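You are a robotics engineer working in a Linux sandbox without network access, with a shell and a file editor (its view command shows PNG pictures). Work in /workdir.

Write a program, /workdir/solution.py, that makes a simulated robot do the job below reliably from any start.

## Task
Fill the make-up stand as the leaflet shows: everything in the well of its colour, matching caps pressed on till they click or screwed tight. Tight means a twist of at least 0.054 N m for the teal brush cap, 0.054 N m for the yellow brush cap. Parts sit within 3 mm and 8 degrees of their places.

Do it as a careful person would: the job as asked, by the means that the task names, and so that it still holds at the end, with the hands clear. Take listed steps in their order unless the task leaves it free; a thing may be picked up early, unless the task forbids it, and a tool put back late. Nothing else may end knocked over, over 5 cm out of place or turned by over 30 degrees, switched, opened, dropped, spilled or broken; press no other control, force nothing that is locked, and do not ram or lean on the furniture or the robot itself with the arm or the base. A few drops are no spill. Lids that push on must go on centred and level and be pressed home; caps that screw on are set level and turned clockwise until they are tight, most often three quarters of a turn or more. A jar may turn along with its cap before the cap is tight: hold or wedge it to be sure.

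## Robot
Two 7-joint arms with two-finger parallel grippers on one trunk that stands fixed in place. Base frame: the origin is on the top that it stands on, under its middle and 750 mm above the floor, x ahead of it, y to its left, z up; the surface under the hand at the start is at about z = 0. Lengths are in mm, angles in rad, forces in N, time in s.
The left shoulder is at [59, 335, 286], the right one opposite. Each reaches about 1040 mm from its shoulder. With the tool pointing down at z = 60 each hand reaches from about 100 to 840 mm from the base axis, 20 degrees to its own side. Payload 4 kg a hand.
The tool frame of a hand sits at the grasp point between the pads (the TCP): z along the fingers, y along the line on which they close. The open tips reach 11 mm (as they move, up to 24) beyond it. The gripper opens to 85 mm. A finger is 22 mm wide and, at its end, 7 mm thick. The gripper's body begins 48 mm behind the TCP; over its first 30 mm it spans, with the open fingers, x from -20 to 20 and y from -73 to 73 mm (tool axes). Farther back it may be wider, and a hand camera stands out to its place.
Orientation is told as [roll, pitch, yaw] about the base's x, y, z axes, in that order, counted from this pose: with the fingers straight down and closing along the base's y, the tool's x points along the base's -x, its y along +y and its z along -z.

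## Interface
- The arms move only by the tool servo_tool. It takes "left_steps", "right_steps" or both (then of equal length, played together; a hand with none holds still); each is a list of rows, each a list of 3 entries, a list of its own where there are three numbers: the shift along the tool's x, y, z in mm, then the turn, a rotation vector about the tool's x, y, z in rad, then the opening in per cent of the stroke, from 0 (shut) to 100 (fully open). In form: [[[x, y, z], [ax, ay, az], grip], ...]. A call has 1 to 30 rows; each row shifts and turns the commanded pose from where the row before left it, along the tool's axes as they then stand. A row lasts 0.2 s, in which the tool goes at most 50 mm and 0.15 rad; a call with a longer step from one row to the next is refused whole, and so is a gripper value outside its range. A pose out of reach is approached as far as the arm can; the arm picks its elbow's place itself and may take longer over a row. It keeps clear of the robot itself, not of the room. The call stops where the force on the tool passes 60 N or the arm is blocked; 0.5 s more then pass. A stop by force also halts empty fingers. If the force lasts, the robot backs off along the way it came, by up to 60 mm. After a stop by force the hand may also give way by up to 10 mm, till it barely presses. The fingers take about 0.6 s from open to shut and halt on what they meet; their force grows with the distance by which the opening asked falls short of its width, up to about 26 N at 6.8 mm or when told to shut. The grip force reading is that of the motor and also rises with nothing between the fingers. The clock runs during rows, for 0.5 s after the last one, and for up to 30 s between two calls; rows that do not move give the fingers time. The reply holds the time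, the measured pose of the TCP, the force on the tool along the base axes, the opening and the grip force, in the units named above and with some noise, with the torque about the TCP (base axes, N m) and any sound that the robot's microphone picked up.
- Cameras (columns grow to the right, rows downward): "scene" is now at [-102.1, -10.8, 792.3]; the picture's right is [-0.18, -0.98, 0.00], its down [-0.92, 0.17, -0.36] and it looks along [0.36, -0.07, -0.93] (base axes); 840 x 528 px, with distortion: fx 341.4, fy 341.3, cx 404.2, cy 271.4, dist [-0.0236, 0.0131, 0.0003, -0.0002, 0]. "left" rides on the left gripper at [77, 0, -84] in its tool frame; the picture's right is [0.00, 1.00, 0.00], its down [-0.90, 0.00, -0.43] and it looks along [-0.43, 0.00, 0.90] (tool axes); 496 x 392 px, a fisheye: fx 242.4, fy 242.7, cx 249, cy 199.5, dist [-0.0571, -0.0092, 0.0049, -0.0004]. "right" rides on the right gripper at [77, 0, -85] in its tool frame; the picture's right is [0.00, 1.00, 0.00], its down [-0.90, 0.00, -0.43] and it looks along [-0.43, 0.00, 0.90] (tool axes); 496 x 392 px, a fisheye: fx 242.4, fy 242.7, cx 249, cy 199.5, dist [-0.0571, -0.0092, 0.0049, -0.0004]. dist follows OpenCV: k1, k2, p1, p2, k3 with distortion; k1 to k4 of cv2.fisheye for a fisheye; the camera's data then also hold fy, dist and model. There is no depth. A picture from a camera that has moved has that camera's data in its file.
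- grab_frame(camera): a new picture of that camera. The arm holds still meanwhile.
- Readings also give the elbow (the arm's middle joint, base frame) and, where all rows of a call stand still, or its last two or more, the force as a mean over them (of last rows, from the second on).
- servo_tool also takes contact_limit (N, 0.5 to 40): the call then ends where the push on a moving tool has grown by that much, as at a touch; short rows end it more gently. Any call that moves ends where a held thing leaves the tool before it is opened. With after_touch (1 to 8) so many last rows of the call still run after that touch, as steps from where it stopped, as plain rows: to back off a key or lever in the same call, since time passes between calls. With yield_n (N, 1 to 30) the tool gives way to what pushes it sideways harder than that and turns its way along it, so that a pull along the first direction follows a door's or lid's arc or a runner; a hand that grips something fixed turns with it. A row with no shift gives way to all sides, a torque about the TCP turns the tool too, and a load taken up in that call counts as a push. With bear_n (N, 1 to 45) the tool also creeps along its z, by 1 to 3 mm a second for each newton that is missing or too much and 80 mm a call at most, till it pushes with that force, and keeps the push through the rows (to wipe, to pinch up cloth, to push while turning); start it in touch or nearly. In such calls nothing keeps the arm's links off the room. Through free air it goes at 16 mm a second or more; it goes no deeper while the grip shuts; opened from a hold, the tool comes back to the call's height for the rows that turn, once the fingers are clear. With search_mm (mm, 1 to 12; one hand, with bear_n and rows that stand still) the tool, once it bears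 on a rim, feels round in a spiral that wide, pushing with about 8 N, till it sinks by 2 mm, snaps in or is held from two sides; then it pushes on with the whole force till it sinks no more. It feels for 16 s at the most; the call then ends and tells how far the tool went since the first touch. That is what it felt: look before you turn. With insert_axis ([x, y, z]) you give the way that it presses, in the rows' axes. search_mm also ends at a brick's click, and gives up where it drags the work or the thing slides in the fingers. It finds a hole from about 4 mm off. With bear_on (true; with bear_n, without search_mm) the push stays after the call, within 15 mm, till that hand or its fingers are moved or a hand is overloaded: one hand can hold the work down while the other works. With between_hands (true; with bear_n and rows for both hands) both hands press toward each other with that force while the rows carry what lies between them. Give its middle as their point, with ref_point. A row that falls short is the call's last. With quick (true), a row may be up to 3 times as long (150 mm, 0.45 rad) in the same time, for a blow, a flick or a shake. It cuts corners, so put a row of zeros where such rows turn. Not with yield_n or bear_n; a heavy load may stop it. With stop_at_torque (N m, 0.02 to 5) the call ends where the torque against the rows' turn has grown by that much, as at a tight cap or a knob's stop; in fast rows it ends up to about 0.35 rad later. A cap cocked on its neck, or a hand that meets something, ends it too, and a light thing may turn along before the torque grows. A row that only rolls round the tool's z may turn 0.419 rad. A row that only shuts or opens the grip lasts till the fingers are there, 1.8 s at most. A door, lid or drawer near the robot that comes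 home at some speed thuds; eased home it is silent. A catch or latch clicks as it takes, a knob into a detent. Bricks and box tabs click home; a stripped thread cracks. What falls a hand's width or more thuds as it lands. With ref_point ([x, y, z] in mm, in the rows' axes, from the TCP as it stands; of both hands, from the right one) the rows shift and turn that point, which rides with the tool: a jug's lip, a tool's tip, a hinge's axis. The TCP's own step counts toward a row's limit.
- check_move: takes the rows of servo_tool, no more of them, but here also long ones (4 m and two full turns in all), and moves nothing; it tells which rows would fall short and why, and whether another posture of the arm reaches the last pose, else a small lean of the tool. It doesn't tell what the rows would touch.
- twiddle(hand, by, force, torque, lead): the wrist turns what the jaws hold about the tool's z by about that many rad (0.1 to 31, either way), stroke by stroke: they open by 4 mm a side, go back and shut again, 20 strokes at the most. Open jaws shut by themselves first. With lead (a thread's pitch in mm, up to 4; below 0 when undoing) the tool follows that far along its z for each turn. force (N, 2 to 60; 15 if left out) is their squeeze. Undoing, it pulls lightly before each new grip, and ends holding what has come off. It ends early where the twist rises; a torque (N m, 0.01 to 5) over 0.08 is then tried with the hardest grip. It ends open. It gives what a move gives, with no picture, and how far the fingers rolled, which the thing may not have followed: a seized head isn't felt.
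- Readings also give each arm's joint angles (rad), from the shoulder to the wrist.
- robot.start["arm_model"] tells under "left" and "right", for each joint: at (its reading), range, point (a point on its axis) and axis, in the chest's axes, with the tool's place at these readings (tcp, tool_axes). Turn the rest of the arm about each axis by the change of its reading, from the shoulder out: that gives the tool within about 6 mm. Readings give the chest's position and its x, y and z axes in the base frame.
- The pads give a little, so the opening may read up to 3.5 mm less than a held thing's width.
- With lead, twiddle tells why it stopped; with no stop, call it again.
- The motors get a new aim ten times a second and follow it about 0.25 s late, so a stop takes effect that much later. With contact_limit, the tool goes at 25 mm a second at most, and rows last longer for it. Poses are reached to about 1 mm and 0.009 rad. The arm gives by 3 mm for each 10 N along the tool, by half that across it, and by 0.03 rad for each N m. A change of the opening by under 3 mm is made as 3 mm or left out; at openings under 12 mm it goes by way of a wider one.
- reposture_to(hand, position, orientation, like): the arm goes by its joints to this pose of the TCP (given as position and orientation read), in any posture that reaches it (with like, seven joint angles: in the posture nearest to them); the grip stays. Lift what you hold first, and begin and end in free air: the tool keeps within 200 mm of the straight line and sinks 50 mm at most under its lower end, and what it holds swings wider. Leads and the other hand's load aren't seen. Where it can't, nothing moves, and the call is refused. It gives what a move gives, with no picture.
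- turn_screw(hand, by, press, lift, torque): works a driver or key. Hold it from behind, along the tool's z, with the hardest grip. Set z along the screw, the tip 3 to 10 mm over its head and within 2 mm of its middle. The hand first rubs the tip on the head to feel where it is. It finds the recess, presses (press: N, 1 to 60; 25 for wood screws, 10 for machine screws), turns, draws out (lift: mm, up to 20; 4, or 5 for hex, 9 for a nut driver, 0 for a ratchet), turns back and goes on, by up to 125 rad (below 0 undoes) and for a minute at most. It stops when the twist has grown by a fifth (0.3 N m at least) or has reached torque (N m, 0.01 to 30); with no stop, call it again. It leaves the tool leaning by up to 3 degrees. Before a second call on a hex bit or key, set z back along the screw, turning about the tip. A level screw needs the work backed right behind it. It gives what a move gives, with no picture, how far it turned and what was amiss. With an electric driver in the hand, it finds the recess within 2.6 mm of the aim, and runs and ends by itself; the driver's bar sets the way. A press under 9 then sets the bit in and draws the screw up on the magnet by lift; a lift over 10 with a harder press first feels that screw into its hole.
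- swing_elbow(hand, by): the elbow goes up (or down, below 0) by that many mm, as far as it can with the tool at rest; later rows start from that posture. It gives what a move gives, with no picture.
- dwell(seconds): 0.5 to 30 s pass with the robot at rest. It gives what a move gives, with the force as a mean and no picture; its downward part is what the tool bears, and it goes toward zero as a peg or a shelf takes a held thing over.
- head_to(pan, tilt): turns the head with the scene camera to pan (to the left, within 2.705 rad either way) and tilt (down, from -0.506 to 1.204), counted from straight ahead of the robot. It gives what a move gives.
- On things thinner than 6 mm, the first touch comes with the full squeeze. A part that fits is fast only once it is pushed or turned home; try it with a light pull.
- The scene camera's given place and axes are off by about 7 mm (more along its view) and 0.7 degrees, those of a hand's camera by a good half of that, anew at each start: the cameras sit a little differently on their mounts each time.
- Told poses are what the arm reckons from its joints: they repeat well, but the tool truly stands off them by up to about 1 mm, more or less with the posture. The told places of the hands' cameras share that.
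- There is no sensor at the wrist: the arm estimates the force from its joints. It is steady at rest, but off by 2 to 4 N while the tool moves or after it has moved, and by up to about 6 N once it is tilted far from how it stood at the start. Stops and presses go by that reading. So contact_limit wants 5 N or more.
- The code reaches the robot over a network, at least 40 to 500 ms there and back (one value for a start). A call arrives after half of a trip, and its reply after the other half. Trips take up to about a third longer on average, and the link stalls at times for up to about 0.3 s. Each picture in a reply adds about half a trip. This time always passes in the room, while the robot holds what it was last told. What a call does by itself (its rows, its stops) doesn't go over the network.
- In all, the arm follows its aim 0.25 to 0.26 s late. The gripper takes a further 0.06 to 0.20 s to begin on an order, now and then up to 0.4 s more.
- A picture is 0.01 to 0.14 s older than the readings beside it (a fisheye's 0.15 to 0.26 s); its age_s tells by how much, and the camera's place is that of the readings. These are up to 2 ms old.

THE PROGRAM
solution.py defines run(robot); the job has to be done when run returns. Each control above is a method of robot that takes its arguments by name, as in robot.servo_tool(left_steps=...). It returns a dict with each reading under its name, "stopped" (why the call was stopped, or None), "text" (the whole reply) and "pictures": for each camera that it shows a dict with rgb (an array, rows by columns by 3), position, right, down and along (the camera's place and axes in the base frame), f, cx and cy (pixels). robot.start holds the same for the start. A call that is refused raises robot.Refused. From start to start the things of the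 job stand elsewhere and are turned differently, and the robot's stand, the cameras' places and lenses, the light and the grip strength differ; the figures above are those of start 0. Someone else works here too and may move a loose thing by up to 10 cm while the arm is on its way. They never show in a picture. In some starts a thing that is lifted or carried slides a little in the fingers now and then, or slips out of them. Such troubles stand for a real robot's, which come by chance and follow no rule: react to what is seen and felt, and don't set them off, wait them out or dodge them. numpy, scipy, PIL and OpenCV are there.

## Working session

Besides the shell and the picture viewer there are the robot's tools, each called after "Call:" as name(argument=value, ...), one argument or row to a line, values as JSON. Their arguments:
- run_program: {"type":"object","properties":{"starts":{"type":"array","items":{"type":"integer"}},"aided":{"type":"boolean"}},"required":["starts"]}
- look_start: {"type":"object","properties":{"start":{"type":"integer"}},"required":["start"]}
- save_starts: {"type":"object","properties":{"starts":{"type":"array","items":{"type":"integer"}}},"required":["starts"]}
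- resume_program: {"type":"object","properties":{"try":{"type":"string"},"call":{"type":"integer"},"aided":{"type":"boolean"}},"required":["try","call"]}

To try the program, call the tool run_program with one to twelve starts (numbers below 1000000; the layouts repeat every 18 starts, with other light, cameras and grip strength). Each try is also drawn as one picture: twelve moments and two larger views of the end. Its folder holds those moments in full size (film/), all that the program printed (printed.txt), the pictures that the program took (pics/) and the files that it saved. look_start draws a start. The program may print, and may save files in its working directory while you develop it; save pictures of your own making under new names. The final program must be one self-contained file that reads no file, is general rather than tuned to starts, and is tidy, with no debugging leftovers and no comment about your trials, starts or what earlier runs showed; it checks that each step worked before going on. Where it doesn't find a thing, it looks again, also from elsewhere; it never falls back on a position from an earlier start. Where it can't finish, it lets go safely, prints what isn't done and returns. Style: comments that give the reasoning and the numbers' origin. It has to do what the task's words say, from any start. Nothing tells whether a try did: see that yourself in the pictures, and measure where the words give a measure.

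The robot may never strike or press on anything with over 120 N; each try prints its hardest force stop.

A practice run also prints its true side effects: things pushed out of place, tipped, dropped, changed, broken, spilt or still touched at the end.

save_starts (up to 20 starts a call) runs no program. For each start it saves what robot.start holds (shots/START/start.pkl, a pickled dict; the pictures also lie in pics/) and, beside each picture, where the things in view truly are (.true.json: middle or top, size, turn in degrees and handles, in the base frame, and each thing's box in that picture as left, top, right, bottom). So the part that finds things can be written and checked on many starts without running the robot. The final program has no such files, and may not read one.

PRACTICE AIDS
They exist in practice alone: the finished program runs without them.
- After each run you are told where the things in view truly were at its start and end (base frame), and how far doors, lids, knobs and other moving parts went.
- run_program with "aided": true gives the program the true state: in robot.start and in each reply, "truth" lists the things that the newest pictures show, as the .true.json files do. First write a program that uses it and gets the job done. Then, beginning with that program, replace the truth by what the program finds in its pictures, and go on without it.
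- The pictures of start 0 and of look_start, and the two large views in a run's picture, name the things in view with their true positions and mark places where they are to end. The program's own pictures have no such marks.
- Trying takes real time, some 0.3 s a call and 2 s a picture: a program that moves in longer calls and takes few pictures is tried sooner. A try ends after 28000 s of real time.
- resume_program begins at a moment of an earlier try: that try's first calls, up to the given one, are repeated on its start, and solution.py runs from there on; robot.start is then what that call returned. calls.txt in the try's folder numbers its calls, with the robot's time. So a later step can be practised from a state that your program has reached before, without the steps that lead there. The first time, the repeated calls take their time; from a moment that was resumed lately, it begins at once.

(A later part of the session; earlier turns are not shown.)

```bash
cd /workdir; cat src/e_scene.py src/g_plan.py
```

```text
from d_find import *
# ---------------------------------------------------------------------------------------------
# What the robot must keep clear of
# ---------------------------------------------------------------------------------------------

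CLUTTER_TOP = 126.0     # the tallest loose thing, the blusher brush, ends 122 mm over the table
HOVER = 146.0           # between places, the lowest point of a hand and its load keeps to this height


def block(frame, low, high, margin, rounding=0.0):
    low, high = np.array(low, float), np.array(high, float)
    return frame @ pose(at=(low + high) / 2), (high - low) / 2, rounding, margin


def post(frame, x, y, radius, top, margin):
    return block(frame, (x - radius, y - radius, 0), (x + radius, y + radius, top), margin, radius)


def blocks_of(part, frame, margin):
    return [block(frame, points.min(0), points.max(0), margin,
                  2.5 if part.square and paint == part.colour else points[:, 0].max())
            for paint, points in part.pieces if paint != "hole"]


def balls_of(part, frame):
    """Balls along a part's axis, about as thick as it is."""
    balls = []
    for paint, points in part.pieces:
        radius = points[:, 0].max()
        low, high = points[:, 2].min(), points[:, 2].max()
        inset = min(0.7 * radius, (high - low) / 2)
        if paint != "hole":
            balls += [(*apply(frame, z * EZ), radius) for z in np.linspace(low + inset, high - inset, 3)]
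    return np.array(balls)


class Solids:
    """Blocks with rounded upright edges and a safety margin. The robot is tested against them as balls."""

    def __init__(self, blocks):
        frames, self.half, self.rounding, self.margin = (np.array(column, np.float32) for column in zip(*blocks))
        self.back, self.middle = np.linalg.inv(frames), frames[:, :3, 3]
        self.extent = (abs(frames[:, :3, :3]) @ self.half[..., None])[..., 0] + self.margin[:, None]

    def gaps(self, points, radii, enough):
        """The gap (mm) round each ball, up to `enough`."""
        flat = points.reshape(-1, 3).astype(np.float32)
        reach = self.extent + np.max(radii) + enough
        near = ((self.middle + reach > flat.min(0)) & (self.middle - reach < flat.max(0))).all(1)
        x, y, z = np.moveaxis(abs(self.back[near, :3, :3] @ flat.T + self.back[near, :3, 3:])
                              - self.half[near, :, None], 1, 0)

        def corner(a, b):
            return np.sqrt(np.maximum(a, 0) ** 2 + np.maximum(b, 0) ** 2) + np.minimum(np.maximum(a, b), 0)

        rounding = self.rounding[near, None]
        distance = corner(corner(x + rounding, y + rounding) - rounding, z) - self.margin[near, None]
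        return np.minimum(distance.min(0, initial=1e4).reshape(points.shape[:-1]) - radii, enough)


class Scene:
    """Where everything is, as last seen. A part's frame is None while its place is unknown."""

    def __init__(self):
        self.stand, self.boards, self.room, self.cloth = make_stand(), {}, None, None
        self.parts = [Part(colour, kind) for kind in STEPS for colour in WELLS
                      if WELLS[colour][0] == HOSTS.get(kind, kind)]
        self.placed = {}        # the poses of the parts in the stand, in the stand's frame
        self.done, self.given_up, self.carried = set(), set(), None

    def host(self, part):
        """The part that this cap goes on; None for what isn't a cap."""
        return next((p for p in self.parts if (p.colour, p.kind) == (part.colour, HOSTS.get(part.kind))), None)

    def cap_on(self, part):
        return next((cap for cap in self.placed if self.host(cap) is part), None)

    def missing(self):
        return [part for part in self.parts if part.frame is None and part not in (self.carried, *self.given_up)]

    def place(self, part, frame):
        part.frame, part.sunk = frame, max(STAND_TOP - frame[2, 3], 0.1)
        self.placed[part] = inverse(self.stand.frame) @ frame

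    def lose(self, part):
        part.last_seen, part.frame, part.sunk = part.middle(), None, None
        self.placed.pop(part, None)
        self.done.discard(part)

    def goal(self, part):
        host = self.host(part)
        if host in self.placed:
            return flat_pose(*host.frame[:2, 3], SEATS[part.kind], yaw_of(self.stand.frame))
        return self.stand.frame @ pose(at=(*WELLS[part.colour][1], SEATS[part.kind]))

    def move_stand(self, frame):
        """Give the stand a new pose, with all that is in it; tell how far (mm) its corners have gone."""
        before, corners = self.stand.frame, self.stand.pieces[0][1]
        self.stand.frame = flat_pose(*frame[:2, 3], 0, yaw_of(frame))
        for part, inside in self.placed.items():
            part.frame = self.stand.frame @ inside
        return np.inf if before is None else norm(apply(self.stand.frame, corners) - apply(before, corners)).max()

    def others(self, *left_out):
        return [part for part in self.parts if part.frame is not None and part not in left_out]

    def floor_at(self, points):
        """The height of the table, a board or the stand at these points."""
        return np.max([thing.high[2] * (abs(apply(inverse(thing.frame), points)[..., :2]) < thing.high[:2]).all(-1)
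                       for thing in (self.stand, *self.boards.values())], 0)

    def furnish(self, leaflet, castor):
        """The fixed obstacles. What wasn't seen is taken to be as near as it could be."""
        base, left, right = np.eye(4), self.boards["left"].frame, self.boards["right"].frame
        left, right = pose(at=left[:3, 3]), pose(at=right[:3, 3])
        if leaflet is None:
            card = block(between(left, right, 0.5), (125, -290, 0), (400, 290, 265), 10)
        else:
            card = block(leaflet @ pose(turn((np.pi / 2 - LEAFLET_SLOPE) * EY)),
                         (0, -LEAFLET_HALF, 0), (150, LEAFLET_HALF, LEAFLET_HEIGHT), 12)
        castor = shifted(left, (-15, 175, 0)) if castor is None else castor
        self.room = Solids([
            card,
            block(castor, (10, -20, 50), (373, 216, 724), 7),           # the trolley's trays
            block(castor, (-10, -12, 35), (20, 200, 724), 7), post(castor, 0, 0, 18, 40, 3),        # its legs
            block(left, (290, -1500, 0), (900, 1500, 90), 10),          # ornaments along the wall
            block(left, (350, -1500, 0), (900, 1500, 1500), 10),        # the wall
            block(base, (250, -1500, 840), (1200, 1500, 1500), 10),     # its shelf
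            block(right, (-100, -900, 0), (600, -280, 250), 10),        # the washing and the baskets
            post(base, 0, 0, 42, 900, 8), post(base, 60, 330, 50, 330, 8), post(base, 60, -330, 50, 330, 8),
        ])

    def ground(self, *more):
        """Flat tops are known to a fraction of a mm, so the fingertips may come very near."""
        return Solids([block(np.eye(4), (-2000, -2000, -500), (2000, 2000, 0), 1.2),
                       block(self.stand.frame, self.stand.low, self.stand.high, 2.5),
                       *(block(board.frame, board.low, board.high, 1.2) for board in self.boards.values()), *more])

    def clutter(self, *left_out, nudge=0.0):
        """Fittings and parts. The fingers may roll a part that lies loose aside by `nudge` mm."""
        blocks = [post(self.boards[hand].frame, *fitting, 1.5) for hand in HANDS for fitting in FITTINGS[hand]]
        for part in self.others(*left_out):
            blocks += blocks_of(part, part.frame, 2.0 - nudge * (abs(part.frame[2, 2]) < 0.7))
        return Solids(blocks)

    def over_cloth(self, points):
        """The height of points over the heap of washing, whose rise from its edge was found by touch."""
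        if self.cloth is None:
            return points[..., 2]
        inside = np.maximum(-on_map(self.cloth, points) - 3, 0)
        return points[..., 2] - np.minimum(0.4 * inside + 0.003 * inside ** 2, 180)

    def room_gaps(self, points, radii, enough):
        over = self.over_cloth(points)
        return np.minimum(self.room.gaps(points, radii, enough), np.where(points[..., 2] - over > 12, over - radii, 1e4))
from f_arm import *
# ---------------------------------------------------------------------------------------------
# Choosing grips. Costs are in arbitrary points; about 4 stand for a whole extra move of the part.
# ---------------------------------------------------------------------------------------------

@dataclass(eq=False)
class Grip:
    cost: float
    tool: np.ndarray        # the tool's pose in the part's frame
    slant: tuple = ()       # the lean (degrees) from the part's axis, and on which side the camera is
    blind: bool = False     # the camera can't tell which way the part points as the hand comes near


# A grip on a part at rest. The paths lead from the gripping pose up, with open fingers and with the part.
Hold = namedtuple("Hold", "arm grip opening empty loaded")
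# Take a part by this hold to a pose on the table, or (spot = None) to its place in the stand.
Transfer = namedtuple("Transfer", "hold spot")
STEEPEST = 1.08         # the tool leans no more (rad), or the wrist would come down among the clutter
CAMERA = np.array([77.0, 0.0, -84.0])       # in the tool frame
BACK_OFF = 40.0         # the open fingers come and go along their own length for so many mm


def way_of(hold):
    """The poses through which a hand goes to take a part."""
    return hold.empty[::-1] + hold.loaded[1:]


def cheapest(options, *tests, haste=0.3):
    """The (cost, item) that is about the cheapest after all tests, or None.

    A test gives an extra cost and a new item, or None. The slow tests are run only on what looks best so far.
    """
    heap = [(cost, number, 0, item) for number, (cost, item) in enumerate(options)]
    heapify(heap)
    while heap:
        cost, number, passed, item = heappop(heap)
        if passed == len(tests):
            return cost + haste * passed, item
        result = tests[passed](item)
        if result:
            heappush(heap, (cost + result[0] - haste, number, passed + 1, result[1]))
    return None


@lru_cache(None)
def grips_of(kind):
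    """All grips across a part's axis, from its top (lean 0) round to aslant from its foot."""
    part = Part("blue", kind)
    first, last = GRIP_ZONES[kind]
    solid = Solids(blocks_of(part, np.eye(4), 0))
    hand = hand_points(2 * part.radius + 1)
    heights = np.arange(first + 0.25, last, 0.5)
    lowest = 3 + max(STAND_TOP - SEATS[kind], 0)        # pads at this height just clear the stand's top
    grips = []
    for lean in (0, 12, 24, 35, 45, 55, 70, 90, 102, 114, 126, 140):
        sin, cos = np.sin(np.radians(lean)), np.cos(np.radians(lean))
        # How far the pads' leading corner gets past the axis: fully, down to what it lies on, or down to a board beside it.
        for past in {round(p, 1) for p in (11 * abs(cos) + 8 * sin, part.radius - 1.6, 5.4, 3.4) if lean > 30 or p > 10}:
            for bottom in np.arange(lowest % 5 - 20, last, 2.5 if lean == 90 and past < part.radius else 5):
                tip = np.array([11 * abs(cos) - past, 0, bottom + 11 * sin])
                axes = axes_from((-sin, 0, -cos), EY)
                across, _, along = ((heights[:, None] * EZ - tip) @ axes).T
                held = heights[(abs(across) < 11) & (along < 0) & (along > -37.5)]
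                length = len(held) / 2
                tool = pose(axes, tip - finger_tip(2 * part.radius) * axes[:, 2])
                if length >= 5 and solid.gaps(apply(tool, hand[:, :3]), hand[:, 3], 1).min() > 0:
                    cost = (0.04 * max(14 - length, 0) ** 2 + 0.02 * max(24 - length, 0) + 0.5 * max(7.8 - past, 0)
                            + 0.02 * abs(held.mean() - 0.42 * part.high[2]))
                    for flip, turned in enumerate((tool, tool @ pose(turn(np.pi * EZ)))):
                        eye = apply(turned, CAMERA - BACK_OFF * EZ) - part.core
                        blind = kind == "lipstick cap" and abs(eye[2]) - part.core[2] < 0.3 * norm(eye)
                        grips.append(Grip(cost, turned, (lean, flip), blind))
    return grips


class Site:
    """A part at rest in one pose, and the ways in which a hand can hold it there."""

    def __init__(self, scene, part, frame, shunned, without=(), nudge=0.0):
        self.scene, self.part, self.frame, self.shunned = scene, part, frame, shunned
        self.floor = scene.floor_at(part.middle(frame) + [30 * heading(angle) for angle in range(6)]).min() + 1.2
        self.in_stand = norm((scene.goal(part) - frame)[:3, 3]) < 8
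        under = [p for p in (scene.host(part),) if p in scene.placed and self.in_stand]
        self.ground = scene.ground(*(post(np.eye(4), *frame[:2, 3], 1.4 * p.radius, frame[2, 3], 2) for p in under))
        self.clutter = scene.clutter(part, *under, *without, nudge=nudge)
        self.strains, self.hold = {}, lru_cache(None)(self.find_hold)
        if part.square:
            rolls = np.arange(4) * np.pi / 2
        elif abs(frame[2, 2]) > 0.9:
            rolls = np.radians(np.arange(0, 360, 15))
        else:                   # round the roll at which the fingers close level
            rolls = np.arctan2(frame[2, 1], frame[2, 0]) + np.radians([0, 8, -8, 15, -15, 25, -25, 40, -40])
        self.frames = frame @ np.array([pose(turn(roll * EZ)) for roll in rolls])
        self.way_out = self.find_way_out()

    def find_way_out(self):
        """Shifts that bring the part out from under the trolley or the like, before it can be lifted."""
        balls = balls_of(self.part, self.frame)

        def headroom(shift):
            rising = balls[:, :3] + shift + np.arange(0, 130, 15)[:, None, None] * EZ
            return self.scene.room.gaps(rising, balls[:, 3], 60).min()

        def worth(shift):
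            sliding = balls[:, :3] + np.linspace(14 * EZ, shift, 5)[:, None]
            return headroom(shift) + 4 * self.clutter.gaps(sliding, balls[:, 3], 2).min()

        if headroom(0) > 4:
            return []
        return [14 * EZ, max((35 * heading(angle) + 20 * EZ for angle in np.radians(np.arange(0, 360, 15))), key=worth)]

    def find_hold(self, arm, grip):
        """The best (cost, Hold) with this grip, at any roll about the part's axis; or None."""
        width = 2 * self.part.radius
        tools = self.frames @ grip.tool
        tilts = np.arccos(np.clip(-tools[:, 2, 2], -1, 1))
        spans = norm(apply(tools, [-arm.chain.hand * EZ])[:, 0] - arm.chain.shoulder)
        tips = [(x, y, finger_tip(width)) for x in (-11, 11) for y in (-width / 2 - 10, width / 2 + 10)]
        options = []
        for roll in np.flatnonzero((tilts < STEEPEST) & (abs(spans - 475) < 235)
                                   & (apply(tools, tips)[..., 2].min(1) > self.floor)):
            if self.strains.get((arm, grip.slant, roll), 0) < np.inf:
                turning = np.arccos(np.clip((np.sum(tools[roll, :3, :3] * arm.aim[:3, :3]) - 1) / 2, -1, 1))
                failures = sum(norm(tools[roll, :3, 3] - tool[:3, 3]) < 25 and apart(tools[roll], tool)[1] < 0.3
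                               for tool in self.shunned)
                options.append((tilts[roll] ** 2 + 0.1 * turning + 2.5 * failures, roll))

        def clear_of_room(roll):
            tool = tools[roll]
            back = shifted(tool, -BACK_OFF * tool[:3, 2])
            balls = hand_balls(width + 12)
            empty = [tool, back, hover_over(back, balls)]
            loaded = [tool] + [shifted(tool, shift) for shift in self.way_out]
            loaded.append(hover_over(loaded[-1], np.vstack([balls, balls_of(self.part, inverse(grip.tool))])))
            gap = min(self.scene.room_gaps(apply(np.array(poses), tested[:, :3]), tested[:, 3], 20).min()
                      for poses, tested in (([tool, back], HAND_BODY), ([empty[-1], loaded[-1]], balls)))
            return (1.5 * (1 - gap / 20) ** 2, (roll, empty, loaded)) if gap > 0 else None

        def clear_of_clutter(item):
            roll, empty, loaded = item
            shut = self.gap(width, [loaded[0]]) and self.gap(width, along_path(loaded, (15, 35, 60, 90)))
            for spare, price in ((6, 0), (2.5, 0.5)):       # mm beside the part for each open finger
                opening = width + 2 * spare
                gap = shut and self.gap(opening, along_path(empty, (0, 12, 25, 40, 60, 85)))
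                if gap:
                    return price + 1.5 * (1 - min(gap, shut) / 8) ** 2, (roll, Hold(arm, grip, opening, empty, loaded))
            return None

        def within_reach(item):
            roll, hold = item
            if (arm, grip.slant, roll) not in self.strains:
                costs, _ = arm.stances(way_of(hold))
                self.strains[arm, grip.slant, roll] = costs.min(initial=np.inf)
            strain = self.strains[arm, grip.slant, roll]
            return (strain, hold) if strain < np.inf else None

        return cheapest(options, clear_of_room, clear_of_clutter, within_reach)

    def gap(self, width, tools):
        """The hand's least gap to the clutter at these poses, up to 8 mm; 0 if it touches anything."""
        hand = hand_points(width)
        points = apply(np.array(tools), hand[:, :3])
        low = points[..., 2] - hand[:, 3] < CLUTTER_TOP
        if not low.any():
            return 8.0
        points, radii = points[low], np.broadcast_to(hand[:, 3], low.shape)[low]
        if self.ground.gaps(points, radii, 1).min() < 0 or (self.scene.over_cloth(points) - radii).min() < -2:
            return 0.0
        return max(min(solids.gaps(points, radii, 8).min() for solids in (self.clutter, self.scene.room)), 0.0)


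def along_path(path, distances):
    """The poses at these distances along a path without turns."""
    places = np.array([tool[:3, 3] for tool in path])
    way = np.append(0, np.cumsum(norm(np.diff(places, axis=0))))
    return [pose(path[0][:3, :3], [np.interp(d, way, column) for column in places.T]) for d in distances]


class Planner:
    def __init__(self, scene, arms):
        self.scene, self.arms = scene, arms
        self.shunned = []       # tool poses at which something went wrong

    def site(self, part, frame, **options):
        return Site(self.scene, part, frame, self.shunned, **options)

    def link(self, start, end):
        """The best (cost, Hold at the start) that suits both sites; or None."""
        slopes = np.arccos(np.clip([start.frame[2, 2], end.frame[2, 2]], -1, 1))
        grips = grips_of(start.part.kind)
        least_tilts = slopes - np.radians([grip.slant[:1] for grip in grips])
        firmness = 2.5 if end.in_stand else 1       # fitting a part takes a better grip than moving it
        unsure = 8 * (start.part.pointing < 0.15)
        options = [(firmness * grip.cost + unsure * grip.blind + 6 * (arm.side * start.frame[1, 3] < -60) + tilts @ tilts,
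                    (arm, grip, tilts ** 2))
                   for grip, tilts in zip(grips, least_tilts) if abs(tilts).max() < STEEPEST for arm in self.arms]

        def at_start(item):
            found = start.hold(*item[:2])
            return found and (found[0] - item[2][0], (*item, found[1]))

        def at_end(item):
            found = end.hold(*item[:2])
            return found and (found[0] - item[2][1], (item[3], found[1]))

        def confirmed(holds):       # their reach may so far have been judged by a like grip
            return all(len(hold.arm.stances(way_of(hold))[0]) for hold in holds) and (0.0, holds[0])

        return cheapest(options, at_start, at_end, confirmed, haste=0.8)

    def spots(self, part, near):
        """(cost, pose) for free places at which to put a part down, so that it can be taken from its top end."""
        scene = self.scene
        clutter = scene.clutter(part)
        grid = np.stack(np.meshgrid(np.arange(150, 461, 15), np.arange(-390, 391, 15), 0.0), -1).reshape(-1, 3)
        grid[:, 2] = scene.floor_at(grid)
        grid = grid[grid[:, 2] < STAND_TOP]
        poses = [(0.0, part.lying(0, 0, 0, yaw)) for yaw in np.radians(np.arange(0, 360, 30))]
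        if part.kind in ("nail polish", "lipstick", "lipstick cap"):
            poses.append((0.0 if part.square else 1.5, np.eye(4)))      # slim things might topple
        found = []
        for price, frame in poses:
            # The part, and room for the fingers beside it, must be on one level.
            area = [(0, y, z) for y in (-24, 0, 24) for z in np.linspace(part.low[2] - 8, part.high[2] + 8, 5)]
            area = apply(frame, area) if frame[2, 2] < 0.5 else [26 * heading(a) for a in range(6)] + [0 * EZ]
            points = grid[:, None] + np.multiply(area, (1, 1, 0)) + 8 * EZ
            gap = np.minimum(clutter.gaps(points, 0, 30), scene.room.gaps(points + 40 * EZ, 30, 30)).min(1)
            free = (gap > 2) & (scene.floor_at(points) == grid[:, 2:]).all(1) & (scene.over_cloth(points) > 7).all(1)
            wrists = grid + 330 * unit(frame[:3, 2] + EZ)
            unease = np.min([abs(norm(wrists - arm.chain.shoulder) - 450) for arm in self.arms], 0)
            roomy = scene.room_gaps(wrists, 75, 60)
            free &= (unease < 170) & (roomy > 0)
            cost = (price + 1.5 * (1 - gap / 30) ** 2 + norm((grid - near)[:, :2]) / 300 + (unease / 170) ** 2
                    + (1 - roomy / 60) + ((grid[:, 0] - 320) / 130) ** 2)
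            for _ in range(3):
                if free.any():
                    best = np.flatnonzero(free)[np.argmin(cost[free])]
                    found.append((cost[best], shifted(frame, grid[best])))
                    free &= norm(grid - grid[best]) > 70
        return found

    def detour(self, start, sure=True, away_from=None):
        """The best (cost, Transfer) from a site to a free spot; if sure, to one from which the stand can be reached."""
        part = start.part
        goal = self.site(part, self.scene.goal(part))

        def there(frame):
            site = self.site(part, frame)
            found = self.link(start, site)
            return found and (found[0], (site, found[1]))

        def onward(item):
            found = self.link(item[0], goal) if sure else (0.0,)
            return found and (found[0], Transfer(item[1], item[0].frame))

        spots = [(cost, frame) for cost, frame in self.spots(part, part.middle())
                 if away_from is None or norm(part.middle(frame) - away_from) > 150]
        return self.link(start, start) and cheapest(spots, there, onward, haste=3.5)

    def transfer(self, part, **options):
        """The next move that brings a part nearer to its place, or None."""
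        start = self.site(part, part.frame, **options)
        direct = self.link(start, self.site(part, self.scene.goal(part)))
        # The slope of a leaning part isn't seen well enough to fit it anywhere, so it is laid flat first.
        leaning = 0.12 < abs(part.frame[2, 2]) < 0.99
        plans = [(direct[0] + 20 * leaning, Transfer(direct[1], None))] if direct else []
        if not plans or plans[0][0] > 9:
            found = self.detour(start)
            if not found and not plans and part.frame[2, 2] < 0.99:
                found = self.detour(start, sure=False)
            plans += [found] if found else []
        return min(plans, key=lambda plan: plan[0])[1] if plans else None

    def next_move(self, parts):
        """(part, Transfer) for the first of these parts that can be taken, else for what is in its way; or None."""
        for nudge, part in product((0, 8), parts):
            found = self.transfer(part, nudge=nudge)
            if found:
                return part, found
        for part in parts:
            near = [p for p in self.scene.others(part, *self.scene.placed) if norm(p.middle() - part.middle()) < 260
                    or norm(p.middle() - self.scene.goal(part)[:3, 3]) < 140]
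            for without in [(p,) for p in near] + list(combinations(near, 2)):
                start = self.site(part, part.frame, without=without, nudge=8)
                for other in without if self.link(start, start) else ():
                    found = self.detour(self.site(other, other.frame, nudge=8), False, part.middle())
                    if found:
                        return other, found[1]
        return None
```

```bash
cd /workdir; cat src/i_job.py; cat tmp/ksim.py
```

```text
from h_look import *
# ---------------------------------------------------------------------------------------------
# The job
# ---------------------------------------------------------------------------------------------

TOUCH = 6.0             # N: just over the 2 to 4 N by which the force reading is off in motion
BUMP = 10.0             # N: ends a move that should meet nothing
OVERRUN = 14.0          # mm by which a move aims past a seat: the arm lags by 6 mm and gives by 2
TWIST = 0.1             # N m for the brush caps: nearly twice the 0.054 asked, as the reading is rough
TRIES = 12              # moves and hitches for one part before it is given up
# Where to feel for an opening, in steps along the pads (the way a part can slide in them) and across them.
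PECKS = [(1, 0), (-1, 0), (0, 1), (0, -1), (2, 0), (-2, 0), (1, 1), (-1, -1), (1, -1), (-1, 1), (3, 0), (-3, 0)]


class Job:
    def __init__(self, robot):
        self.scene = Scene()
        readings = dict(robot.start)
        left, right = self.arms = [Arm(robot, readings, self.scene, hand) for hand in HANDS]
        left.other, right.other = right, left
        self.eyes, self.planner = Eyes(robot, self.scene, self.arms), Planner(self.scene, self.arms)

    # ---- taking a part ----------------------------------------------------------------------

    def lower(self, arm, *goals, short=0.0):
        """Go down through poses, meeting nothing before the last `short` mm."""
        if TOUCHED in arm.feel(*goals, limit=BUMP, still=2) and apart(arm.tool, goals[-1])[0] > short + 1:
            raise Hitch(f"the {arm.hand} hand met something")

    def approach(self, part, hold):
        """Bring the open fingers round a part, looking at it from over the clutter and again from near by."""
        arm, planned = hold.arm, part.frame
        arm.opening = hold.opening
        arm.travel(way_of(hold))
        views = []
        for stage in (1, 0):
            views.append(self.eyes.look(arm))
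            self.eyes.check_round(views, part.middle())
            self.eyes.refit(part, views)
            if not stage and part not in self.scene.placed:
                self.eyes.check_ends(part, views[-1:])
            path = [part.frame @ inverse(planned) @ tool for tool in hold.empty]
            distance, angle = apart(path[0], hold.empty[0])
            if distance > 12 or angle > 0.2 or (distance > 2.5 or angle > 0.06) and not self.planner.site(
                    part, part.frame, nudge=8).gap(hold.opening, along_path(path, (0, 20, 40, 70))):
                raise Moved(f"the {part.name} is not quite where it seemed")
            arm.way_back = [tool[:3, 3] for tool in path[stage + 1:]]
            self.lower(arm, path[stage + 1], path[stage], short=0 if stage else 2.5)

    def take(self, part, hold):
        arm = hold.arm
        self.approach(part, hold)
        seen = inverse(arm.tool) @ part.frame
        arm.grip(0.0)
        self.scene.lose(part)
        width = arm.width
        if not part.measures(width):
            for twin in self.scene.others(*self.scene.placed):
                if twin.colour == part.colour and twin.measures(width):     # the two were mixed up
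                    self.scene.lose(twin)
                    part.last_seen, twin.last_seen = twin.last_seen, part.last_seen
            arm.grip(hold.opening)
            raise Hitch(f"the fingers shut to {width:.1f} mm, not on the {part.name}")
        # The pads have centred the part and turned it into their plane.
        held = pose(axes_from(seen[:3, 2] * (1, 0, 1), hold.grip.tool[1, :3]), seen[:3, 3] * (1, 0, 1))
        arm.hold(part, held)
        self.eyes.slide, part.turned = Slide(part, held, arm.tool), 0.0
        arm.way_back = [(arm.aim + goal - hold.loaded[0])[:3, 3] for goal in hold.loaded[1:]]

    # ---- putting it down --------------------------------------------------------------------

    def carry(self, arm, part, frames, drops):
        """Bring the held part over the first of these poses at which, or up to `drops` mm over which, it can be left."""
        grip = Grip(0.0, inverse(arm.held))
        for frame, drop in product(frames, drops):
            site = self.planner.site(part, shifted(frame, drop * EZ))
            for _ in range(2):
                if found := site.find_hold(arm, grip):
                    hold = found[1]
                    with suppress(NoWay):
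                        arm.travel(way_of(hold)[::-1])
                        return hold, shifted(hold.loaded[0] @ inverse(grip.tool), -drop * EZ)
                    self.planner.shunned.append(hold.loaded[0])
        raise Hitch(f"the hand can't put the {part.name} there as it holds it")

    def release(self, arm, hold):
        arm.hold(None, None)
        self.eyes.trusted.clear()
        arm.way_back = [(arm.aim + goal - hold.empty[0])[:3, 3] for goal in hold.empty[1:]]
        arm.grip(hold.opening)
        arm.withdraw()

    def lay_down(self, arm, part, spot=None):
        """Leave the held part at this spot on the table, or at any other that is free."""
        spots = [frame for _, frame in sorted(self.planner.spots(part, arm.aim[:3, 3]), key=lambda item: item[0])]
        hold, frame = self.carry(arm, part, spots if spot is None else [spot] + spots, (0, 3))
        self.eyes.check_round([self.eyes.look(arm)], frame[:3, 3])
        arm.way_back = [arm.aim[:3, 3]]
        tool = frame @ inverse(arm.held)
        leeway = 30 if self.eyes.slide.far else 10
        arm.feel(pose(tool[:3, :3], (*tool[:2, 3], arm.aim[2, 3])), shifted(tool, -leeway * EZ), limit=TOUCH)
        if arm.tool[2, 3] > tool[2, 3] + leeway:
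            self.planner.shunned.append(hold.loaded[0])
            raise Hitch(f"the {part.name} met something before the table")
        part.frame = frame
        if self.eyes.slide.far:
            self.scene.lose(part)
        self.release(arm, hold)

    def peck(self, arm, part, seat):
        """Feel round for the opening that a part has missed; tell whether it went in. The hand lifts off before
        each step aside, since dragging would push the light stand along."""
        def height():
            return arm.tool[2, 3] - seat[2, 3]

        def try_at(place, lift):
            top = (height() + lift) * EZ
            arm.move(pose(seat[:3, :3], arm.aim[:3, 3] + lift * EZ), shifted(seat, place + top), speed=0.08)
            if TOUCHED not in arm.feel(shifted(seat, place - OVERRUN * EZ), limit=TOUCH, step=3):
                raise Hitch(f"the {part.name} has met nothing")

        along = unit(np.cross(seat[:3, 1], EZ))
        steps = np.array(PECKS) @ [along, np.cross(EZ, along)]
        # Below this height the brush is in the bottle's neck, or the stick in the cap, so the error is small.
        guided = {"brush cap": 11, "lipstick cap": 23}.get(part.kind, 0)
        deepest, best = height(), np.zeros(3)
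        for size, lift, enough in ((3.0, 5, max(guided, seated(part))), (1.3, 3, seated(part))):
            for place in best + size * steps:
                if deepest < enough:
                    break
                try_at(place, lift)
                if height() < deepest - 1:
                    deepest, best = height(), place
            if deepest > guided:
                break
        if part.kind == "brush cap" and seated(part) < deepest < guided:     # nowhere deeper: it has slid in the grip
            try_at(best, 3)
            return height() < guided
        return height() < seated(part)

    def insert(self, arm, part):
        """Put the held part into its well, or a cap on its host."""
        scene, host = self.scene, self.scene.host(part)
        hold, frame = self.carry(arm, part, [scene.goal(part)], (0, 2, 4.5, 7))
        roll = inverse(scene.goal(part)) @ frame
        entry = STAND_TOP if host is None else SEATS[host.kind] + host.high[2]
        depth = entry - SEATS[part.kind] - part.low[2]

        def sight(views):
            """The tool's pose with the part on its seat, after one more look."""
            views.append(self.eyes.look(arm))
            if self.eyes.slide.far:
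                raise Hitch(f"the {part.name} has slid far in the grip")
            self.eyes.check_stand(views)
            if host is not None:
                self.eyes.refit(host, views)
            return scene.goal(part) @ roll @ inverse(arm.held)

        def over(seat):
            return shifted(seat, max(arm.aim[2, 3] - seat[2, 3], depth + 5) * EZ)

        first = []
        seat = sight(first)
        arm.way_back = [arm.aim[:3, 3]]
        self.lower(arm, over(seat), shifted(seat, (depth + 14) * EZ))
        for feel_round in (False, True):
            seat = sight(first[:])
            text = arm.feel(over(seat), shifted(seat, -OVERRUN * EZ), limit=TOUCH)
            if TOUCHED in text and (arm.tool[2, 3] - seat[2, 3] < seated(part)
                                    or feel_round and self.peck(arm, part, seat)):
                break
            arm.move(shifted(arm.aim, (seat[2, 3] + depth + 14 - arm.aim[2, 3]) * EZ), speed=0.2)
        else:
            self.planner.shunned.append(hold.loaded[0])
            self.eyes.doubted.add(scene.stand)
            part.pointing = 0.0
            raise Hitch(f"the {part.name} doesn't go in")
        scene.place(part, scene.goal(part))
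        try:
            if host is None or part.kind == "lipstick cap" and ("snap" in text or self.press(arm)):
                scene.done.add(part)
        finally:        # a cap that is on would take its lipstick along
            self.release(arm, hold)
        views = [self.eyes.look(arm)]
        self.eyes.check_stand(views)
        self.eyes.refit(part, views)

    # ---- making caps fast -------------------------------------------------------------------

    def press(self, arm):
        """Press straight down from a touch till a cap clicks; tell whether it did. The arm gives 0.4 mm a newton."""
        start, clicked = arm.aim, False
        for limit in (13, 22):
            clicked = clicked or "snap" in arm.feel(shifted(start, -12 * EZ), limit=limit, step=1.5)
        arm.move(arm.tool, speed=0.1)
        return clicked

    def top_hold(self, part, tips):
        """A Hold from straight above with the fingertips at this height on a part in the stand."""
        grip = Grip(0.0, pose(TOOL_DOWN, (tips + finger_tip(2 * part.radius)) * EZ))
        site = self.planner.site(part, part.frame)
        for arm in self.arms[::-1]:     # the right elbow has more room to wander while the wrist rolls
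            if found := site.find_hold(arm, grip):
                return found[1]
        raise Hitch(f"no hand gets at the {part.name} from above")

    def press_home(self, part):
        """Press a lipstick cap that didn't click in the grip with the shut fingertips."""
        hold = self.top_hold(part, part.high[2] + 22)
        self.approach(part, hold)
        hold.arm.grip(0.0)
        hold.arm.feel(shifted(hold.arm.aim, -28 * EZ), limit=TOUCH)
        if self.press(hold.arm) or hold.arm.tool[2, 3] < hold.empty[0][2, 3] - 21:
            self.scene.done.add(part)

    def screw_tight(self, part):
        """Turn a brush cap down. Its thread takes two turns of 2.6 mm; the square well holds the bottle."""
        hold = self.top_hold(part, 14)
        arm = hold.arm
        self.approach(part, hold)
        for _ in range(4):
            rolled, tight = arm.twiddle(14, TWIST, 2.6)
            part.turned += rolled
            if tight and part.turned < 7:       # too early: it sits askew, so back it off
                part.turned -= arm.twiddle(-2, TWIST, None)[0]
            elif tight and rolled < 0.5:        # a fresh grip can't turn it either
                self.scene.place(part, shifted(self.scene.goal(part), -5 * EZ))
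                self.scene.done.add(part)
                break
            elif not tight and part.turned > 27:        # the thread hasn't taken: it is lifted off and set on anew
                del self.scene.placed[part]
                break
        arm.grip(hold.opening)

    # ---- the whole --------------------------------------------------------------------------

    def deliver(self, arm, part, spot):
        """Bring the held part to a spot or (None) to its place. After a hitch it is laid down to be taken anew."""
        scene, to_stand = self.scene, spot is None
        for _ in range(7):
            try:
                arm.withdraw()
                if arm.width < 3:
                    break
                self.eyes.catch_up()
                if to_stand and scene.host(part) in (None, *scene.placed):
                    self.insert(arm, part)
                else:
                    self.lay_down(arm, part, spot)
                return
            except Hitch as hitch:
                if arm.held is None:
                    raise
                print(f"{part.name}: {hitch}")
                to_stand = to_stand and isinstance(hitch, Moved)
                with suppress(Hitch):
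                    arm.play([], still=2)       # time for empty fingers to shut
        else:
            arm.way_back = [arm.aim[:3, 3]]
            with suppress(Hitch):
                arm.feel(shifted(arm.aim, -arm.aim[2, 3] * EZ), limit=TOUCH)
        part.last_seen = arm.tool[:3, 3]
        arm.hold(None, None)
        arm.grip(2 * part.radius + 12)
        raise Moved(f"the {part.name} is out of the hand")

    def advance(self, parts, tries):
        """Make one move toward finishing these parts."""
        scene = self.scene
        for part in parts:
            if part in scene.placed:
                tries[part] += 1
                (self.screw_tight if part.kind == "brush cap" else self.press_home)(part)
                return
        # Lying parts go in aslant, which is easier while the stand is emptier.
        move = self.planner.next_move(sorted(parts, key=lambda p: (tries[p] // 4, p.frame[2, 2] > 0.99, -tries[p])))
        if move is None:
            tries.update(parts * 4)
            for part in parts:
                scene.lose(part)
            raise Hitch("no hand gets at the " + " or the ".join(part.name for part in parts))
        part, (hold, spot) = move
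        tries[part if part in parts else parts[0]] += 1
        try:
            self.take(part, hold)
        except Hitch as hitch:
            if not isinstance(hitch, Moved):
                self.planner.shunned.append(hold.empty[0])
            raise
        self.deliver(hold.arm, part, spot)

    def do_step(self, kind):
        scene, tries = self.scene, Counter()
        for _ in range(5 * TRIES):
            try:
                for arm in self.arms:
                    arm.withdraw()
                self.eyes.catch_up()
                parts = [part for part in scene.others(*scene.done) if part.kind == kind and tries[part] < TRIES
                         and scene.host(part) in (None, *scene.done)]
                if not parts:
                    return
                self.advance(parts, tries)
            except Hitch as hitch:
                print(f"{kind}: {hitch}")

    def run(self):
        self.eyes.survey()
        for _ in range(2):
            for kind in STEPS:
                self.do_step(kind)
            self.eyes.review(self.scene.stand.middle())
            if len(self.scene.done) == len(self.scene.parts):
                return


def seated(part):
    """A part that stops less than this (mm) over its seat is on it: about half the height of the last rim on its way."""
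    return 3.0 if part.kind == "brush cap" else 9.0


def run(robot):
    job = Job(robot)
    try:
        job.run()
    except Hitch as hitch:
        print(f"Stopped: {hitch}")
    left_over = [part.name for part in job.scene.parts if part not in job.scene.done]
    print("Not done: " + ", ".join(left_over) if left_over else "The stand is filled.")
"""kinematic stand-in: ksim.py [-v] [drop=0.1] [seed=1] [jit=1] layouts"""
import os,sys,time,pickle,builtins,traceback
os.environ['OMP_NUM_THREADS']='1';sys.path.insert(0,'/workdir/src')
import i_job,h_look,g_plan,f_arm,cam
from i_job import *
import multiprocessing as mp
cv2.setNumThreads(1);np.set_printoptions(precision=1,suppress=True,linewidth=200)
OPT=dict(drop=0,seed=0,jit=0,move=0,miss=1,cpu=400);OPT.update({k:float(v) for k,v in (a.split('=') for a in sys.argv[1:] if '=' in a)})
VERB='-v' in sys.argv
class Cap(Exception): pass
class Fake:
    class Refused(Exception): pass
    def __init__(s,i):
        s.start={k:v for k,v in cam.start(i).items() if k!='pictures'};s.t=0;s.n=Counter();s.rng=np.random.default_rng(int(i+100*OPT['seed']));s.out=[];s.i=i
        chest=pose(np.array(s.start["chest axes"]).T,s.start["chest position"]);s.c0=time.process_time()
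        s.chain={h:Chain(s.start['arm_model'][h],chest) for h in HANDS};s.q={h:np.array(s.start[h+'_joint angles']) for h in HANDS}
        s.w={h:85. for h in HANDS};s.holding=None;s.touch=None;s.target=None
        s.F=pickle.load(open(f'/workdir/tmp/found{i}.pkl','rb'));s.R=pickle.load(open(f'/workdir/tmp/room{i}.pkl','rb'))
        s.true={n:nudged(f,OPT['jit']*s.rng.normal(size=6)*(1,1,0,0,0,.02),f[:3,3]) for n,f in s.F['parts'].items()}
    def log(s,*a): s.out.append(f'{s.t:6.0f} '+' '.join(map(str,a)));VERB and builtins.print(s.out[-1],flush=True)
    def tool(s,h): return s.chain[h].forward(s.q[h])[0][0]
    def reply(s,text='',stopped=None):
        if time.process_time()-s.c0>OPT['cpu']: raise Cap()
        r=dict(text=text,stopped=stopped)
        for h in HANDS:
            T=s.tool(h);r.update({h+'_position':T[:3,3],h+'_orientation':Rotation.from_matrix(T[:3,:3]@TOOL_DOWN).as_euler('xyz'),h+'_joint angles':s.q[h].copy(),h+'_gripper_width':s.w[h]})
        return r
    def servo_tool(s,left_steps=None,right_steps=None,contact_limit=None):
        h='left' if left_steps else 'right';T=s.tool(h);c=s.chain[h];s.t+=.8;s.n['calls']+=1
        for d,a,g in left_steps or right_steps:
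            T=T@pose(turn(a),d);s.t+=max(.2,norm(d)/25 if contact_limit else 0)
            if contact_limit and s.touch is not None and T[2,3]<s.touch:
                T[2,3]=s.touch;s.q[h]=c.follow(s.q[h],T)[0];return s.reply(TOUCHED+' snap','touch')
            q=c.follow(s.q[h],T)[0]
            if c.slack(q)<0 or apart(c.forward(q)[0][0],T)[0]>3: s.log('LIMIT',h,q);return s.reply('out of reach')
            s.q[h]=q
        s.w[h]=max(g*.85,2*s.target[1].radius if s.target and s.target[0]==h else 0)
        return s.reply()
    def reposture_to(s,hand,position,orientation,like):
        c=s.chain[hand];T=pose(Rotation.from_euler('xyz',orientation).as_matrix()@TOOL_DOWN,position)
        null=np.linalg.svd(c.jacobian(like)[1][0])[2][-1];q=c.follow(like+null/abs(null).max()*np.clip(s.rng.laplace(0,.06),-.19,.19)*OPT['miss'],T)[0]
        if c.slack(q)<.05: q=np.array(like)
        s.t+=2.4+abs(q-s.q[hand]).max()/.4;s.q[hand]=q;s.n['swings']+=1;VERB and s.log('   swing',hand,T[:3,3],q)
        return s.reply()
    def twiddle(s,hand,by,**k):
        s.n['tw']+=1;s.t+=55 if s.n['tw']%2 else 5
        return s.reply(f"fingers rolled: {13 if s.n['tw']%2 else .1} rose to the torque")
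W=None
def wrap(cls,name):
    f=getattr(cls,name)
    def deco(g): setattr(cls,name,lambda *a,**k:g(f,*a,**k))
    return deco
def hitch(*a):
    W.log('PRINT',*a);W.n['hitch']+=1
    if W.n['hitch']>30: raise Cap()
i_job.print=hitch
@wrap(Eyes,'get_bearings')
def _(f,e):
    e.scene.boards={h:Thing(h,[box_piece('wood',BOARD_HALF,BOARD_TOP)],flat_pose(*b[:2,3],0,yaw_of(b))) for h,b in W.F['boards'].items()}
    e.leaflet,e.castor=W.R[:2];e.scene.furnish(*W.R[:2])
h_look.solve_mount=lambda v,s:(np.eye(4),0);h_look.find_board=lambda v,h:None;h_look.find_trolley=lambda v,b:None;h_look.find_cloth=lambda v,b:W.R[2]
@wrap(Eyes,'look')
def _(f,e,arm):
    W.n['pics']+=1
    if arm.held is not None and arm.width<3: raise Hitch('slipped')
@wrap(Eyes,'find_stand')
def _(f,e,v): e.scene.move_stand(W.F['stand']);return True
@wrap(Eyes,'search')
def _(f,e,looks):
    for p in e.scene.missing():
        if any(norm((W.true[p.name][:3,3]-c)[:2])<270 for _,c in looks): p.frame=W.true[p.name];p.pointing=1.
for n in ('check_round','check_stand','refit','check_ends'): setattr(Eyes,n,lambda *a:None)
Eyes.gone=lambda *a:set()
@wrap(Arm,'feel')
def _(f,a,*goals,**k):
    who=[fr.name for fr in traceback.extract_stack()][-3]
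    W.touch={'insert':goals[-1][2,3]+OVERRUN,'lay_down':goals[-1][2,3]+10}.get(who)
    if who in('insert','lay_down') and who=='lay_down': W.true[a.scene.carried.name]=shifted(goals[-1],10*EZ)@a.held
    try: return f(a,*goals,**k)
    finally: W.touch=None
def scatter(sc,p,c,spread,upright=False):
    while True:
        x,y=c[:2]+W.rng.normal(size=2)*spread;fl=sc.floor_at(np.array([x,y,0.]));yaw=W.rng.uniform(0,6.28)
        fr=p.standing(x,y,fl,yaw) if upright else p.lying(x,y,fl,yaw);b=balls_of(p,fr)
        if fl<20 and (sc.floor_at(b[:,:3]+[[[14,14,0]],[[-14,-14,0]],[[14,-14,0]],[[-14,14,0]]])==fl).all() and sc.clutter(p).gaps(b[:,:3],b[:,3],9).min()>0 and sc.room.gaps(b[:,:3],b[:,3],9).min()>-5 and sc.over_cloth(np.array([x,y,0.]))>-1: return fr
@wrap(Job,'approach')
def _(f,j,p,hold):
    if p not in j.scene.placed and W.rng.random()<OPT['move']:
        hold.arm.travel(hold.empty[::-1]+hold.loaded[1:])
        W.true[p.name]=scatter(j.scene,p,p.middle(),45,p.frame[2,2]>.9);W.log('MOVED',p.name,p.middle(W.true[p.name]),W.true[p.name][:3,2]);j.scene.lose(p);raise Moved('moved')
    f(j,p,hold);W.target=(hold.arm.hand,p)
@wrap(Arm,'grip')
def _(f,a,o):
    if o>0: W.target=None
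    f(a,o)
@wrap(Job,'carry')
def _(f,j,arm,p,*a):
    if W.rng.random()<OPT['drop']:
        W.true[p.name]=scatter(j.scene,p,arm.tool[:3,3],60);W.target=None;W.w[arm.hand]=0;W.log('DROP',p.name,p.middle(W.true[p.name]),W.true[p.name][:3,2]);raise Hitch('left the tool')
    return f(j,arm,p,*a)
def ab(p): return p.colour[:2]+'-'+''.join(w[0] for w in p.kind.split())
@wrap(Planner,'next_move')
def _(f,pl,parts):
    t0=time.process_time();r=f(pl,parts);dt=time.process_time()-t0;W.n['plan']+=dt;W.n['moves']+=1
    if r and VERB: W.log('PLAN',f'{dt:.1f}s',r[0].name,r[0].middle(),r[0].frame[:3,2],r[1].hold.arm.hand,r[1].hold.grip.slant,round(r[1].hold.grip.cost,1),*(() if r[1].spot is None else ('->',r[1].spot[:3,3],r[1].spot[:3,2])))
    return r
@wrap(Arm,'route')
def _(f,a,path,*x,**k):
    t0=time.process_time();r=f(a,path,*x,**k);dt=time.process_time()-t0;W.n['route']+=dt
    if VERB and (dt>1.5 or not r): W.log('   route',a.hand,f'{dt:.1f}s',path[0][:3,3],r and (len(r.line),len(r.stops)),'from',a.joints)
    return r
def one(i):
    global W
    W=Fake(i);j=Job(W);W.job=j
    try: j.run()
    except Hitch as h: W.log('STOPPED',h)
    except Cap: W.log('CAPPED')
    except Exception: W.log(traceback.format_exc())
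    left=[ab(p) for p in j.scene.parts if p not in j.scene.done];seen=set()
    lines=[l[:150] if 'Traceback' not in l else l for l in W.out if not any(x in l for x in ('left the tool','out of the hand',': moved')) and (left or 'PRINT' in l or 'LIMIT' in l) and not (l[7:] in seen or seen.add(l[7:]))]
    return '\n'.join([f"== {i} {'FAIL '+str(left) if left else 'ok'} t={W.t:.0f} cpu={time.process_time()-W.c0:.0f} "+' '.join(f'{k}={v:.0f}' for k,v in W.n.items() if k!='tw')]+([] if VERB else lines[:10]))
if __name__=='__main__':
    L=[int(a) for a in sys.argv[1:] if a.isdigit()] or range(18)
    if len(L)==1: builtins.print(one(L[0]))
    else:
        with mp.Pool(2) as P:
            for r in P.imap(one,L): builtins.print(r,flush=True)
```

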